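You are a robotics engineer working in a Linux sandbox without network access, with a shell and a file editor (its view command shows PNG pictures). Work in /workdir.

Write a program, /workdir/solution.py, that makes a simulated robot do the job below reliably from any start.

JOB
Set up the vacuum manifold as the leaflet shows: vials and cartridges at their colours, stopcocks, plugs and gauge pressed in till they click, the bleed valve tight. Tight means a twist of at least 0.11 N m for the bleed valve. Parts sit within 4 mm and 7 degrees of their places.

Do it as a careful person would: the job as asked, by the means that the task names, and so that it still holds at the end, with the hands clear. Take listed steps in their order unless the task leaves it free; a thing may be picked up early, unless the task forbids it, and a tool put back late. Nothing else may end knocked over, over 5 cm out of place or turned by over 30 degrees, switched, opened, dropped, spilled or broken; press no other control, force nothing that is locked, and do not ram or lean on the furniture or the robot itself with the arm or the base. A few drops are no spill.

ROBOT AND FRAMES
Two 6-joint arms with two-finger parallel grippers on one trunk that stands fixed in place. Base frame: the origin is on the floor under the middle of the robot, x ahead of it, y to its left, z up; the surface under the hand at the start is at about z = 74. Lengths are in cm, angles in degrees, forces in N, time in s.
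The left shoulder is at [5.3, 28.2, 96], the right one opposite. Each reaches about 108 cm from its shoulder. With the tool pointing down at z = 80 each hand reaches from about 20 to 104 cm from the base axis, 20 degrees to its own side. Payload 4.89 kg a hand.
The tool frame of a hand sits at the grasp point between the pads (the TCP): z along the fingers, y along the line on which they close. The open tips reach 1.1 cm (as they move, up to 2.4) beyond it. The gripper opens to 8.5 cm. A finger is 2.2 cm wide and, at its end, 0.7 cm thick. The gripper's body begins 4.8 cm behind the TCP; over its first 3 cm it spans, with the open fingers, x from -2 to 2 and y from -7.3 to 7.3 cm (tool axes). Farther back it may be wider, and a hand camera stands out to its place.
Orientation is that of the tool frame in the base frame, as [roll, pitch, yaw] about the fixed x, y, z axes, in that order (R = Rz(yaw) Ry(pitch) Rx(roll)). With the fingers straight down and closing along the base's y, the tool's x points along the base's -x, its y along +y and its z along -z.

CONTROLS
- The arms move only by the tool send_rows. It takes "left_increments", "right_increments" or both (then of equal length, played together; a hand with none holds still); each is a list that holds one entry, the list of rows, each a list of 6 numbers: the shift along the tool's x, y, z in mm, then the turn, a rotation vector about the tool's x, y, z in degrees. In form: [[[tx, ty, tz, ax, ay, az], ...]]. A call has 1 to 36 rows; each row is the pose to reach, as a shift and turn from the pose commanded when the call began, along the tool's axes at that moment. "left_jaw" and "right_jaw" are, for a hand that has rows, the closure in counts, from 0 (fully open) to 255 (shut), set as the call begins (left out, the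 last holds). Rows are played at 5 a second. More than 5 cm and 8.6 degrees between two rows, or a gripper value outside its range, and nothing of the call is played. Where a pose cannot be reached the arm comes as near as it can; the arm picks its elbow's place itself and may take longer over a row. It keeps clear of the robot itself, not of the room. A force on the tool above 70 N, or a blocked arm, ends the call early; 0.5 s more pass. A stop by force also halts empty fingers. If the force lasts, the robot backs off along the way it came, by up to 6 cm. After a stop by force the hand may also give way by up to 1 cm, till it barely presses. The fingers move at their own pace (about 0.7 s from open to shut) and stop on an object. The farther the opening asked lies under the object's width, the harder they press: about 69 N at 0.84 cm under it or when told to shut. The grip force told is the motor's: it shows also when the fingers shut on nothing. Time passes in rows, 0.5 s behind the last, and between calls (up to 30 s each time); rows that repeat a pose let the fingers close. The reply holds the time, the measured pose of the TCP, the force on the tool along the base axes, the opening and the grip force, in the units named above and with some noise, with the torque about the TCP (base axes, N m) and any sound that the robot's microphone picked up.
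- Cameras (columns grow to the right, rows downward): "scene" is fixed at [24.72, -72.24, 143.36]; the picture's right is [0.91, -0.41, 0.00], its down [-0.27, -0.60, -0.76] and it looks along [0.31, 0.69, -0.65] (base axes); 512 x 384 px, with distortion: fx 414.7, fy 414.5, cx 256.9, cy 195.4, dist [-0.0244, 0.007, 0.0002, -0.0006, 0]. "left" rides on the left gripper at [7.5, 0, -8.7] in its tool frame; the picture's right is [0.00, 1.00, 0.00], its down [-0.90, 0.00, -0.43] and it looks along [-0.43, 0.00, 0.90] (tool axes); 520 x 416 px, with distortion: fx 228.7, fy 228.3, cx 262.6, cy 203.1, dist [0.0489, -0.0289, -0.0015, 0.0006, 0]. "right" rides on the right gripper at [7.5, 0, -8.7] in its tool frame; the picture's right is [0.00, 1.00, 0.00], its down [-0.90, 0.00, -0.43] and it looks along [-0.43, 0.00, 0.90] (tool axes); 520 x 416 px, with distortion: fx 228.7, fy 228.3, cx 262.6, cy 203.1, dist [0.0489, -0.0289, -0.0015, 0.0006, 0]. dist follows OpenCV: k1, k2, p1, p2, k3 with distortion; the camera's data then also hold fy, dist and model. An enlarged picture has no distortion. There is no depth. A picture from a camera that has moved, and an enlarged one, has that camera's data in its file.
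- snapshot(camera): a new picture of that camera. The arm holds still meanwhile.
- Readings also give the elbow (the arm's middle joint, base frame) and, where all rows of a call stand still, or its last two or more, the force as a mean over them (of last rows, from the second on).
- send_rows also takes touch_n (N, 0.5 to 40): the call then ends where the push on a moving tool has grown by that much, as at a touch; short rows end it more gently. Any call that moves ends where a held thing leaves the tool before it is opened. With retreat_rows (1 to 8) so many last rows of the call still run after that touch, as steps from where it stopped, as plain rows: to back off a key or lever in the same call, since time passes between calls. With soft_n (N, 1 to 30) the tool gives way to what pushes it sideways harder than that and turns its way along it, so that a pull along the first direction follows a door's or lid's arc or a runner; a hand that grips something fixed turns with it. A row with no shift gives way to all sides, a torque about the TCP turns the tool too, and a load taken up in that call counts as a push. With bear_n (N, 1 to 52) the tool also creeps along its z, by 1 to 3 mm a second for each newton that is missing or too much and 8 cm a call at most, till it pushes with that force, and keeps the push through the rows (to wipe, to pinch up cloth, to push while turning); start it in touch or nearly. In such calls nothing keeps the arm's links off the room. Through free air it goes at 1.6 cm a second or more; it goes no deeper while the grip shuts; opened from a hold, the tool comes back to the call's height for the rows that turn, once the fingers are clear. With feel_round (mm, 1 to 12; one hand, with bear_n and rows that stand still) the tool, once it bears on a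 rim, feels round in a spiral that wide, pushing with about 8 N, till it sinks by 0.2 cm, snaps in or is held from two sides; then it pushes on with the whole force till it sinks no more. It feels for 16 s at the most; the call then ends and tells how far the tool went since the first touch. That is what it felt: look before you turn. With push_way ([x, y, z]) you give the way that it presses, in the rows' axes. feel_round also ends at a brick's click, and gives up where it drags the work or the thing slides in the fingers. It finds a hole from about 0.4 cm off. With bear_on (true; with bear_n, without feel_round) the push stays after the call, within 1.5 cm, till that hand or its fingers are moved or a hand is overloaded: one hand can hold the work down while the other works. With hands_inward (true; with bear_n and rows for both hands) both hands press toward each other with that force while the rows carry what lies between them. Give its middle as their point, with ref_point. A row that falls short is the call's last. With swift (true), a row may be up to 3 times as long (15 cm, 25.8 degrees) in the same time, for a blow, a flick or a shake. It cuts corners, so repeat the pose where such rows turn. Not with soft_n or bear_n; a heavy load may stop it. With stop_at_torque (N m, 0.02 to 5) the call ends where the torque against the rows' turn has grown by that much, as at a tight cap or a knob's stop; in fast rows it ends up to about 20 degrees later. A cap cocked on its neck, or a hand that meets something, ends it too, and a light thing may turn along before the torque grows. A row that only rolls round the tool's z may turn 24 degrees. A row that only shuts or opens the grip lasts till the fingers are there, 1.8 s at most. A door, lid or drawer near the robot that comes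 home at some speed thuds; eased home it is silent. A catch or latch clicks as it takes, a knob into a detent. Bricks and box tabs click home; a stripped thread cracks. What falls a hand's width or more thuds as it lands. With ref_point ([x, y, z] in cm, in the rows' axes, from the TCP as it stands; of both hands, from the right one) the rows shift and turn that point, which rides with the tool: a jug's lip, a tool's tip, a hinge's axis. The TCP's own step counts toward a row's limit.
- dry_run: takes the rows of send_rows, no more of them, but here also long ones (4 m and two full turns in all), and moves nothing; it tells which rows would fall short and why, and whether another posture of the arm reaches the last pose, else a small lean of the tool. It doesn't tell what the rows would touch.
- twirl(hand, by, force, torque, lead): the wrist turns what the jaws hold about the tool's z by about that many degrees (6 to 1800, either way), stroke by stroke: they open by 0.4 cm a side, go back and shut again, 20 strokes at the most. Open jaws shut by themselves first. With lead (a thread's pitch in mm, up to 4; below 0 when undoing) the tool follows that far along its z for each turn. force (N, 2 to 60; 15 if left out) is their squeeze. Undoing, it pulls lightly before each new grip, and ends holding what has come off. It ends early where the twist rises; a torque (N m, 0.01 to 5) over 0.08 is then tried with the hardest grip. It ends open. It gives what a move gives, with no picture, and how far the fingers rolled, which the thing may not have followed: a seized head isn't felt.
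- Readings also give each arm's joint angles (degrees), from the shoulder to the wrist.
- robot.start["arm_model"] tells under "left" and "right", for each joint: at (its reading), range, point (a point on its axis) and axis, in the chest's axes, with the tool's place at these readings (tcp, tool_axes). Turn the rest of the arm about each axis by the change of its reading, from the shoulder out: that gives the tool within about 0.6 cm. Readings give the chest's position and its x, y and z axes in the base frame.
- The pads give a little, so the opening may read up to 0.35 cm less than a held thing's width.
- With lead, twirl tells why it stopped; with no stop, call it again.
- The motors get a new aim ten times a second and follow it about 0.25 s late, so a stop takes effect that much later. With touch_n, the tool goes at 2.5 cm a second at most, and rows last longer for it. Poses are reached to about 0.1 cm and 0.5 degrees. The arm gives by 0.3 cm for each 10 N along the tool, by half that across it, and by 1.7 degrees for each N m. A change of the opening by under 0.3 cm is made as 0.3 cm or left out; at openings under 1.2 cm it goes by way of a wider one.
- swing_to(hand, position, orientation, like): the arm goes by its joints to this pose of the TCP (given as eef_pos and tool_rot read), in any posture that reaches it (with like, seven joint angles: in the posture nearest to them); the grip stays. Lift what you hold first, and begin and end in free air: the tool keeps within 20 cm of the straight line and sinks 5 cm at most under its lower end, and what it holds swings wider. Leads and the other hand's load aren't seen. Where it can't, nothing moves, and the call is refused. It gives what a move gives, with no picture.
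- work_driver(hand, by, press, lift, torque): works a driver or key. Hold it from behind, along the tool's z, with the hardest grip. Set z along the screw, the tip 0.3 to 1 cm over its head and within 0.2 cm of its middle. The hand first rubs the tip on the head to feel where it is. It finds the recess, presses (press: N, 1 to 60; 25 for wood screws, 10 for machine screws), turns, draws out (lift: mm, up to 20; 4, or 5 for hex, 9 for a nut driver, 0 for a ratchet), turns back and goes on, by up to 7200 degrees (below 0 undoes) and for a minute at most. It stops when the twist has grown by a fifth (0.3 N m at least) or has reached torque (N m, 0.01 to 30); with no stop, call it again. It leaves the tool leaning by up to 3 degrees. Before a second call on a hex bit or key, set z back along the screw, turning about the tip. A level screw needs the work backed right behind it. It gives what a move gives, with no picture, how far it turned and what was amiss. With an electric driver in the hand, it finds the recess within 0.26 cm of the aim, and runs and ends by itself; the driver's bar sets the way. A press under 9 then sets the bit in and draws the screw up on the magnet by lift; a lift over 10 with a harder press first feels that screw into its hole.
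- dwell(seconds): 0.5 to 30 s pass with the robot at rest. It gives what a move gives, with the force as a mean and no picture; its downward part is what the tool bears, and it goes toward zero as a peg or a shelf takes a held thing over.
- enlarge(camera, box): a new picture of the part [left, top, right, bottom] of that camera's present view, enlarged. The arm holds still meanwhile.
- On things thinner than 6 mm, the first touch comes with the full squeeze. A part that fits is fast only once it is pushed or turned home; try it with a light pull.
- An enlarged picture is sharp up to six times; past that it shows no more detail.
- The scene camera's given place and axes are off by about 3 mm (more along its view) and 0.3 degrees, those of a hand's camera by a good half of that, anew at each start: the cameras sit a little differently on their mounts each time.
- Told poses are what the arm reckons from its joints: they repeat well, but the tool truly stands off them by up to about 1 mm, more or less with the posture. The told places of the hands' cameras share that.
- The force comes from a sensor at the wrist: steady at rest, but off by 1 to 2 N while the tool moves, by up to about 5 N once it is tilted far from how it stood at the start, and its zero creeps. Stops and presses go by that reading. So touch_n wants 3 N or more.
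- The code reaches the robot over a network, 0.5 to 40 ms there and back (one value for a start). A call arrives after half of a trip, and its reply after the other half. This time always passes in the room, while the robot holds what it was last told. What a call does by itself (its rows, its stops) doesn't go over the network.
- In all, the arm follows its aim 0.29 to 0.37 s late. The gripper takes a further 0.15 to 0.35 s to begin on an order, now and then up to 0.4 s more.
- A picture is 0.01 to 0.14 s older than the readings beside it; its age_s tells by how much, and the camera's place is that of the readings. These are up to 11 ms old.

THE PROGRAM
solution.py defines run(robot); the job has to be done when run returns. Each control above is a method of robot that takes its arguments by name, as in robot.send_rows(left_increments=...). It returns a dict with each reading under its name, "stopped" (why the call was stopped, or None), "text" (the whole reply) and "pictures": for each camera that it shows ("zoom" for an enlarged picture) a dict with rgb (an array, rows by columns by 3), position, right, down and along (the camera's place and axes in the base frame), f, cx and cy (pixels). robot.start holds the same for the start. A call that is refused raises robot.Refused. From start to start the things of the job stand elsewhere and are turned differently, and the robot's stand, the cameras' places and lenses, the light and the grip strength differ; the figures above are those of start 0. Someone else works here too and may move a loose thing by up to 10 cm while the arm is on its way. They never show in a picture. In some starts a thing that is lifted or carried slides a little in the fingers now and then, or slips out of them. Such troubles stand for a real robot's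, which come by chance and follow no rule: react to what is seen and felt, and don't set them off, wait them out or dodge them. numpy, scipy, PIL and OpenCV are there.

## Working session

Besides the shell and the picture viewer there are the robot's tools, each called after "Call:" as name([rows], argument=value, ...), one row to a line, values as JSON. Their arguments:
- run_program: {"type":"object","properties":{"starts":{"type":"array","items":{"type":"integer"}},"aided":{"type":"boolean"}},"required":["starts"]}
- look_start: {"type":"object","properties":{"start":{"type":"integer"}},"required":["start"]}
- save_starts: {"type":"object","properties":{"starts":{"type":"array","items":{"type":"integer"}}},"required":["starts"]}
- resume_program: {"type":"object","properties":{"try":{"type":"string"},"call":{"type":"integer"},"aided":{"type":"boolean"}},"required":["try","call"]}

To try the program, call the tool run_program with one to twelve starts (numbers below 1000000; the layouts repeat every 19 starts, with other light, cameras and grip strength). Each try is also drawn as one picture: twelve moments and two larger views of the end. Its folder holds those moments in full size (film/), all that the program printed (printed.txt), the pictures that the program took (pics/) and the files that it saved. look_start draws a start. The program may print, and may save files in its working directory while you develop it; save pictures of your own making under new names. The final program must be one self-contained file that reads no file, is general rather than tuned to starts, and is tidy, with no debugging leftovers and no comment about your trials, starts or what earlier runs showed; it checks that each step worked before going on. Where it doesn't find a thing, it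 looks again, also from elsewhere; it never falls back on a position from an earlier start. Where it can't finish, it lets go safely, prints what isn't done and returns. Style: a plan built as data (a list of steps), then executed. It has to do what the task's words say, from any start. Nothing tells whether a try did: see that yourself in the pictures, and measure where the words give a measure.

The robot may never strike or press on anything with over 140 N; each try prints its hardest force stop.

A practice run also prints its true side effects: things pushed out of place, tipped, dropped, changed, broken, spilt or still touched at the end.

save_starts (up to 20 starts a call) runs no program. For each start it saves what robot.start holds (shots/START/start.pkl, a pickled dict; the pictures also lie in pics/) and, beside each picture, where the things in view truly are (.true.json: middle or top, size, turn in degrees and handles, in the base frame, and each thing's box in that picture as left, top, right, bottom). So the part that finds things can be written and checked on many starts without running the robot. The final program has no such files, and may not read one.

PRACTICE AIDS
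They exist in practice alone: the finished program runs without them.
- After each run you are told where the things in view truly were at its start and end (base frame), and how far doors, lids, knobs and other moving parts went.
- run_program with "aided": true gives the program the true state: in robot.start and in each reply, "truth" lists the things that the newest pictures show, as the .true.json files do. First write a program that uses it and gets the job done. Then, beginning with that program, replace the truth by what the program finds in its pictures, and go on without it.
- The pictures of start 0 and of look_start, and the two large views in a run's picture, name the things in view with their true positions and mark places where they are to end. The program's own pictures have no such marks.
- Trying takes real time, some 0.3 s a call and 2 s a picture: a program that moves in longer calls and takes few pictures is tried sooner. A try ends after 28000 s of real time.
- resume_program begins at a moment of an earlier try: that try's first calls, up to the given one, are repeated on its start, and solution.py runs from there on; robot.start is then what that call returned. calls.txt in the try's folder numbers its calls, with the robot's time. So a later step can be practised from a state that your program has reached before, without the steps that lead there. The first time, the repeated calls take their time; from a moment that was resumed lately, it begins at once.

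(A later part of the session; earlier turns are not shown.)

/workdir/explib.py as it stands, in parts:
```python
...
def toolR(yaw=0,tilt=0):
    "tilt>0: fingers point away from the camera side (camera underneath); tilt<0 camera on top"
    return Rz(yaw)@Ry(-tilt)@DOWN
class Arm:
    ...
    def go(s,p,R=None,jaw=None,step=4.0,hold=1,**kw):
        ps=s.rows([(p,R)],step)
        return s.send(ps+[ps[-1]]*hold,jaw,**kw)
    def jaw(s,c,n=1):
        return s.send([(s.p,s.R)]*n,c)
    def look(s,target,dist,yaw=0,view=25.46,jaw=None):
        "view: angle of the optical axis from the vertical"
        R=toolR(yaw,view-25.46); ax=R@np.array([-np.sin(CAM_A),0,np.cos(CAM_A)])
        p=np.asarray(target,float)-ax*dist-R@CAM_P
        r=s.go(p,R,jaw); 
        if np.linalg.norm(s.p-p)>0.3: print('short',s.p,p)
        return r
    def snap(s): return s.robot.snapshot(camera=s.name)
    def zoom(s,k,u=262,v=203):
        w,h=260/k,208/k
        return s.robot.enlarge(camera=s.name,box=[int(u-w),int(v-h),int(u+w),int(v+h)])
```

View /workdir/v/a.png

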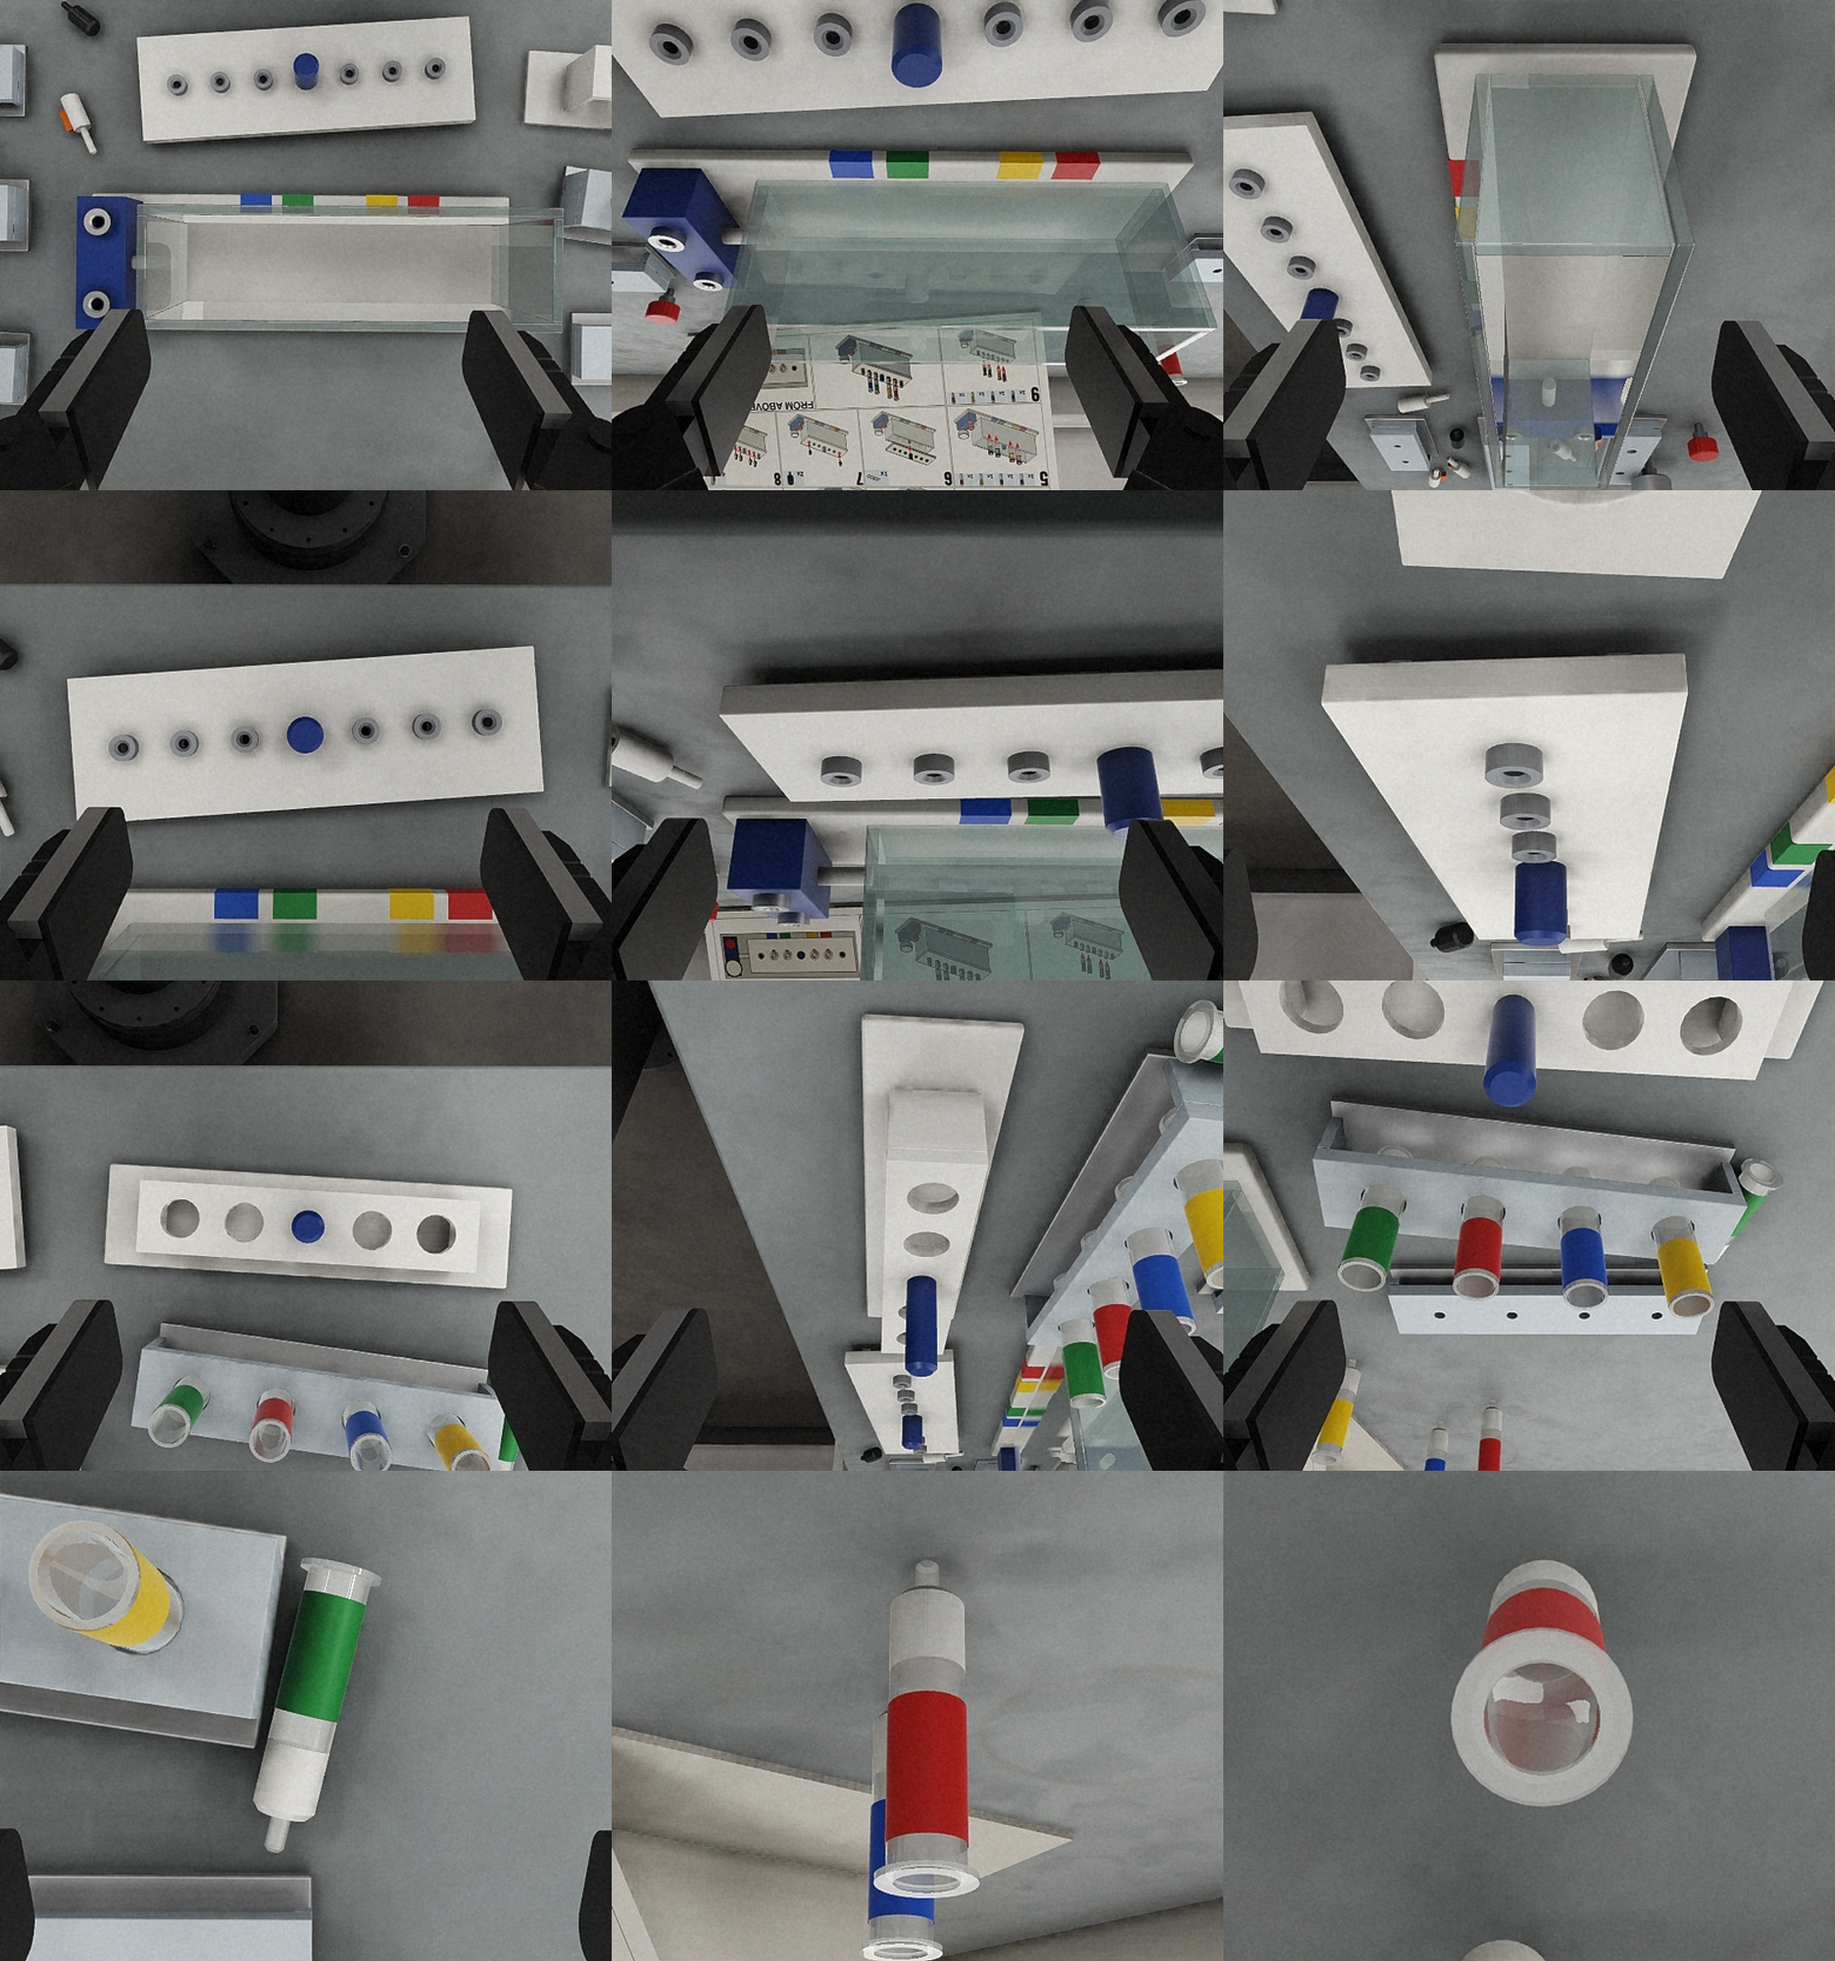

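```bash
cd /workdir; cat > exp.py <<'E'
def run(robot):
    L,R=Arm(robot,'left'),Arm(robot,'right')
    R.go([55,-15,100],toolR(0),jaw=205)
    L.go([55,30,108],toolR(-90,30))
    L.look([55,-15,111],45,-90,90)
    L.zoom(2.2)
    R.go([55,-15,100],toolR(90))
    L.zoom(2.2); L.zoom(5,262,150)
    R.jaw(0,3); L.zoom(2.2)
    L.go([70,45,108],toolR(-90,40))
    R.go([55,-40,108],toolR(0))
    L.look([85,0,95],55,-90,75); L.snap()
E
cat explib.py exp.py > solution.py
```

```text
(no output)
```

Call:
run_program(starts=[0], aided=true)

```text
start 0: the program ran to its end; ended at 19 s after 13 calls; force stops 0; side effects: none; picture: runs/005_start0/film.png
truly, at the start (base frame, cm): vial carrier middle [47.1, 28.4, 78.3], turned -94.0 degrees; manifold lid middle [46.4, -0.1, 76.2], turned -86.0 degrees; red-banded vial middle [56.4, 26.8, 78.2], turned -98.0 degrees; red-banded cartridge middle [80.9, 25.8, 77.7], turned -78.0 degrees; yellow-banded vial middle [57.6, 35.6, 78.2], turned -98.0 degrees; yellow-banded cartridge middle [74.8, 15.8, 77.7], turned -132.0 degrees; green-banded vial middle [55.7, 22.5, 78.2], turned -98.0 degrees; green-banded cartridge middle [59.8, 39.3, 74.9], turned 66.0 degrees; blue-banded vial middle [57.0, 31.2, 78.2], turned -98.0 degrees; blue-banded cartridge middle [84.8, 21.1, 77.7], turned -39.0 degrees; luer stopcock middle [50.0, -17.7, 74.6], turned -66.0 degrees; luer stopcock middle [62.3, -30.3, 74.6], turned -152.0 degrees; luer stopcock middle [50.6, -34.5, 74.6], turned 19.0 degrees; luer stopcock middle [48.3, -38.0, 74.6], turned -12.0 degrees; blanking plug middle [41.4, -17.7, 74.7], turned -129.0 degrees; blanking plug middle [51.7, -25.7, 74.7], turned 87.0 degrees
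truly, at the end (base frame, cm): vial carrier middle [47.1, 28.4, 78.3], turned -94.0 degrees; manifold lid middle [46.4, -0.1, 76.2], turned -86.0 degrees; red-banded vial middle [56.4, 26.8, 78.2], turned -98.0 degrees; red-banded cartridge middle [80.9, 25.8, 77.7], turned -78.0 degrees; yellow-banded vial middle [57.6, 35.6, 78.2], turned -98.0 degrees; yellow-banded cartridge middle [74.8, 15.8, 77.7], turned -132.0 degrees; green-banded vial middle [55.7, 22.5, 78.2], turned -98.0 degrees; green-banded cartridge middle [59.8, 39.3, 74.9], turned 66.0 degrees; blue-banded vial middle [57.0, 31.2, 78.2], turned -98.0 degrees; blue-banded cartridge middle [84.8, 21.1, 77.7], turned -39.0 degrees; luer stopcock middle [50.0, -17.7, 74.6], turned -66.0 degrees; luer stopcock middle [62.3, -30.3, 74.6], turned -152.0 degrees; luer stopcock middle [50.6, -34.5, 74.6], turned 19.0 degrees; luer stopcock middle [48.3, -38.0, 74.6], turned -12.0 degrees; blanking plug middle [41.4, -17.7, 74.7], turned -129.0 degrees; blanking plug middle [51.7, -25.7, 74.7], turned 87.0 degrees
```

```bash
cd /workdir; cat > dv.py <<'E'
import json, cv2, numpy as np
def load(f):
    f=f[:-4] if f.endswith('.png') else f
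    d=json.load(open(f+'.json')); d={k:(np.array(v,float) if isinstance(v,list) else v) for k,v in d.items()}
    d['rgb']=cv2.imread(f+'.png')[:,:,::-1].copy(); return d
def proj(d,P):
    P=np.atleast_2d(P)-d['position']; z=P@d['along']; x=P@d['right']/z; y=P@d['down']/z
    if 'dist' in d:
        k1,k2,p1,p2,k3=d['dist']; r=x*x+y*y; g=1+k1*r+k2*r*r
        x,y=x*g+2*p1*x*y+p2*(r+2*x*x),y*g+p1*(r+2*y*y)+2*p2*x*y
    return np.c_[d['f']*x+d['cx'],d.get('fy',d['f'])*y+d['cy']]
def line(im,d,a,b,s,c=(0,255,255)):
    q=proj(d,np.linspace(a,b,12)); q=(q+.5)*s-.5
    cv2.polylines(im,[np.round(q*16).astype(np.int32)],False,c,1,cv2.LINE_AA,4)
def big(d,s): return cv2.resize(d['rgb'][:,:,::-1],None,fx=s,fy=s,interpolation=cv2.INTER_CUBIC)
E
python3 - <<'E'
from dv import *
import glob
fs=sorted(glob.glob('runs/005_start0/pics/*zoom.png'))+sorted(glob.glob('runs/005_start0/pics/*left.png'))[-1:]
out=[]
for i in (0,1,3,4):
    d=load(fs[i]); s=1.5; im=big(d,s); im=(255*(im/255.)**0.55).astype(np.uint8)
    if i<4:
        for x in range(-12,13,2): line(im,d,[55+x,-15,96],[55+x,-15,126],s,(0,200,255) if x==0 else (0,120,0))
        for z in range(-4,27,2): line(im,d,[43,-15,100+z],[67,-15,100+z],s,(0,200,255) if z%10==0 else (0,120,0))
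    out.append(cv2.resize(im,(780,624))[::-1,::-1])
cv2.imwrite('v/a.png',np.vstack([np.hstack(out[:2]),np.hstack(out[2:])]))
E
```

```text
(no output)
```

View /workdir/v/a.png

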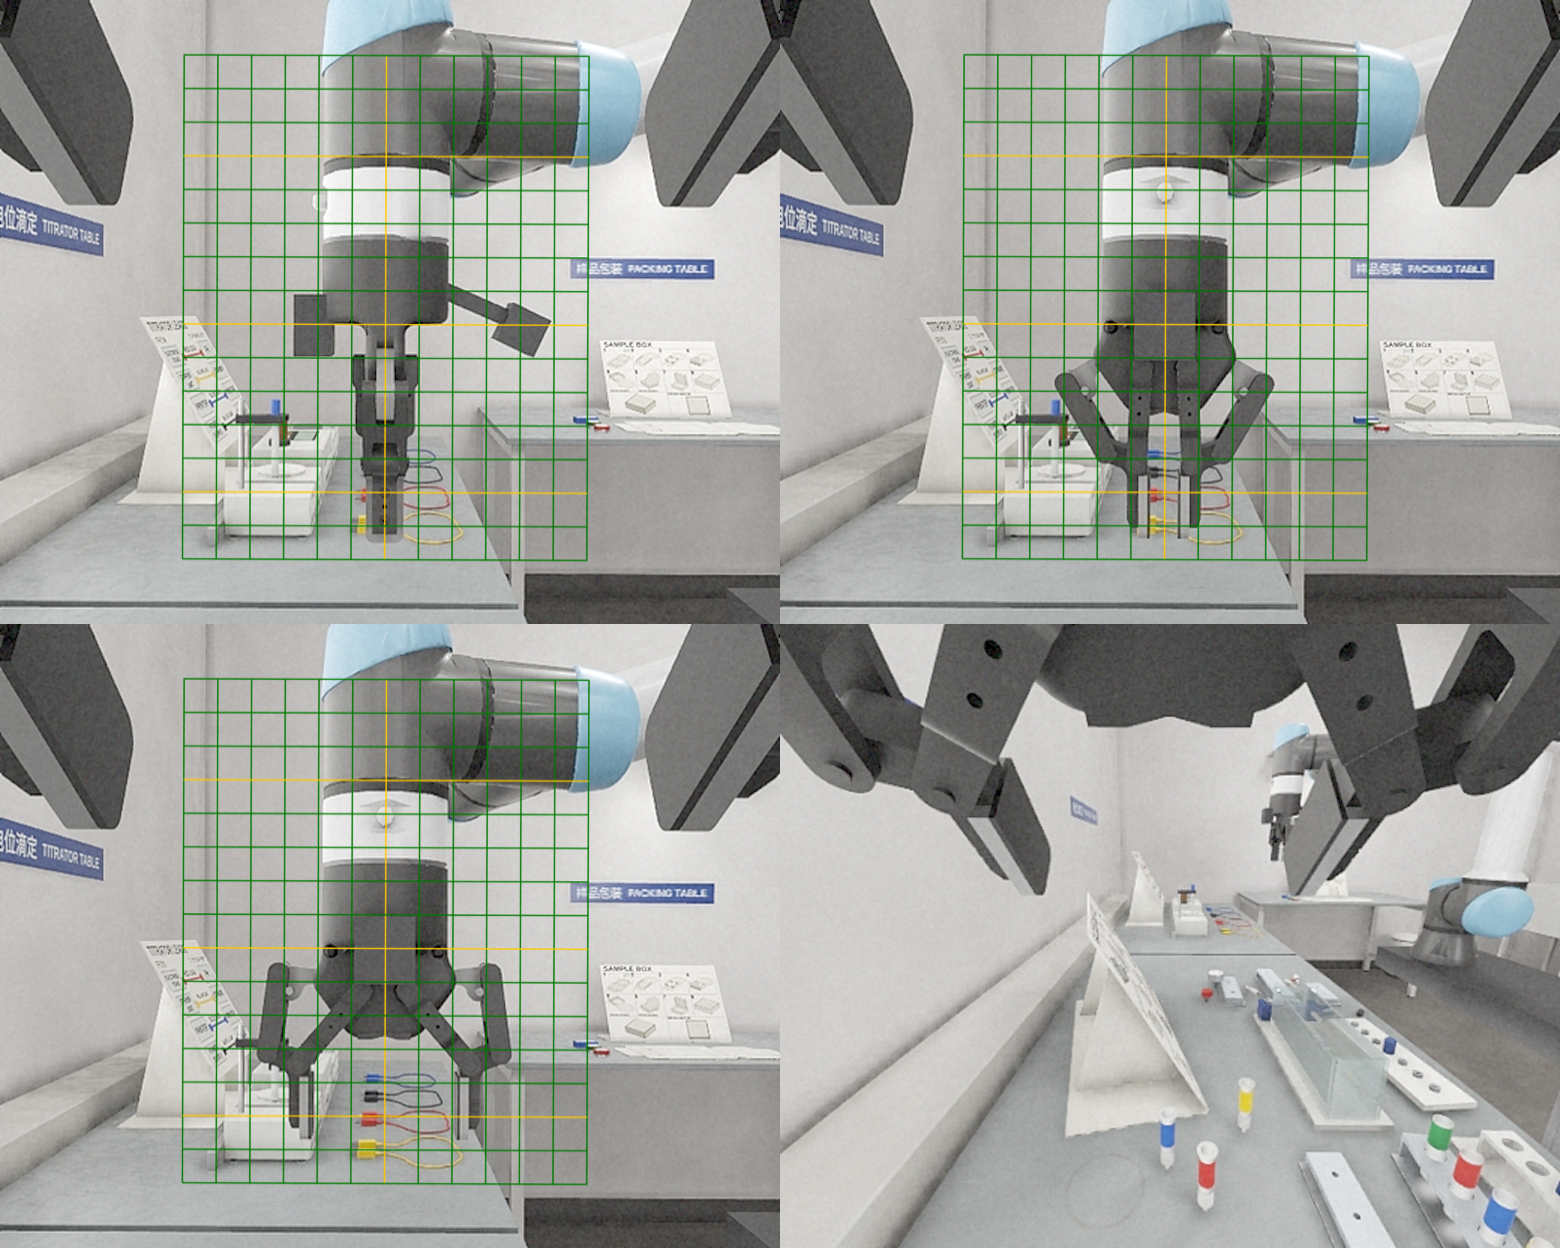

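```bash
cd /workdir; python3 - <<'E'
from dv import *
import glob
fs=sorted(glob.glob('runs/005_start0/pics/*zoom.png'))
out=[]
for i,box in ((2,None),(0,(215,30,305,140))):
    d=load(fs[i]); s=2 if i==2 else 7; im=big(d,s); im=(255*(im/255.)**0.6).astype(np.uint8)
    for x in range(-6,7,1): line(im,d,[55+x,-15 if i==2 else -12.7,96],[55+x,-15 if i==2 else -12.7,126],s,(0,200,255) if x==0 else (0,120,0))
    for z in range(-4,12,1): line(im,d,[43,-15 if i==2 else -12.7,100+z],[67,-15 if i==2 else -12.7,100+z],s,(0,200,255) if z%10==0 else (0,120,0))
    if box: im=im[box[1]*s:box[3]*s,box[0]*s:box[2]*s]
    else: im=im[:770,200:840]
    out.append(im[::-1,::-1])
cv2.imwrite('v/a.png',np.hstack(out))
E
```

```text
(no output)
```

View /workdir/v/a.png

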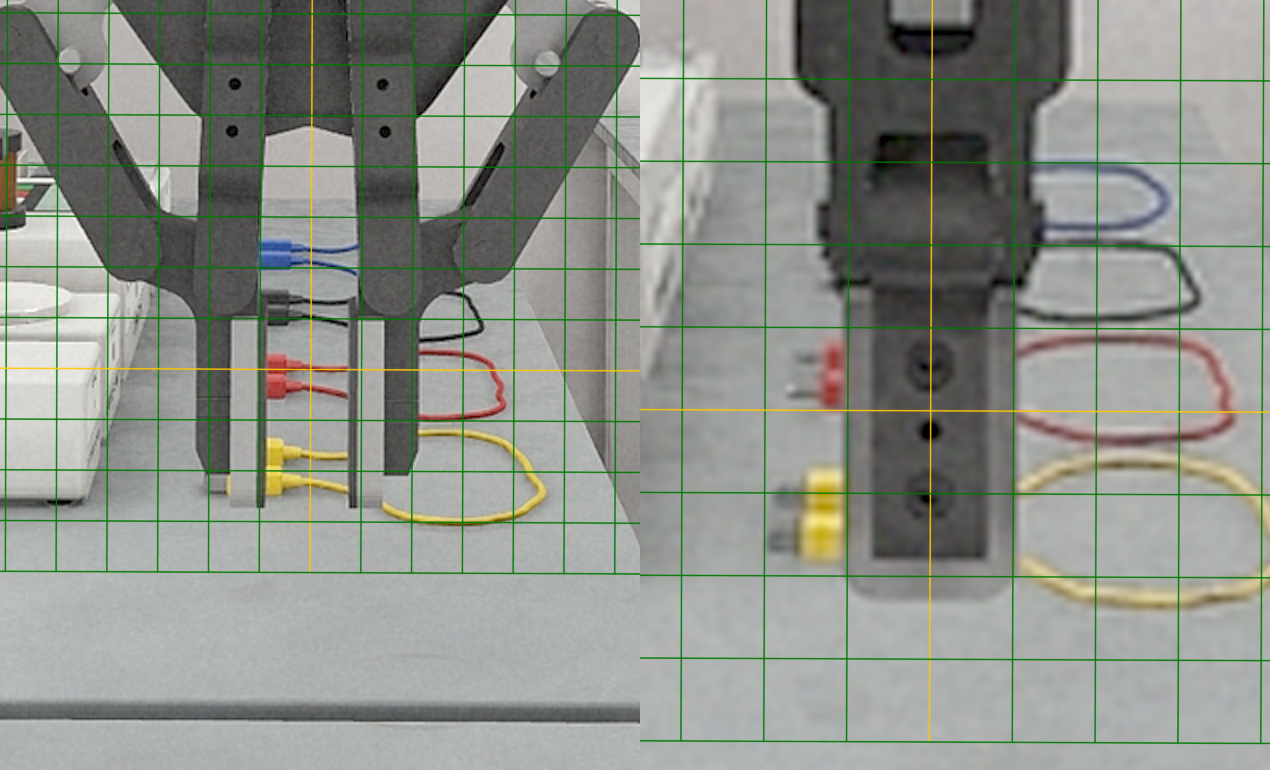

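```bash
cd /workdir
cat > exp.py <<'E'
def run(robot):
    T=[t for t in robot.start['truth'] if t['name']=='manifold lid']
    for name,s in (('right',-1),('left',1)):
        A=Arm(robot,name)
        for i,(x,y) in enumerate([(68,46),(68,26),(68,6),(54,6),(54,26),(54,46),(40,46),(40,26),(40,6)]):
            A.go([x+7.5,s*y,103.5],toolR(0))
            robot.enlarge(camera=name,box=[132,30,392,238])
            if i==0:
                robot.enlarge(camera=name,box=[100,220,230,324]); robot.enlarge(camera=name,box=[295,220,425,324])
        if T:
            c=np.array(T[0]['centre'])*[1,1,0]+[0,0,75.5]
            for yaw,view in ((0,25),(80,25),(-80,25)):
                Rt=toolR(yaw,view-25.46); ax=Rt@np.array([-np.sin(CAM_A),0,np.cos(CAM_A)])
                A.go(c-Rt@np.array([0,0,14])+Rt@np.array([-3,0,0]),Rt)
                robot.enlarge(camera=name,box=[132,60,392,268])
        A.go([50,s*45,105],toolR(0))
E
cat explib.py exp.py > solution.py
```

```text
(no output)
```

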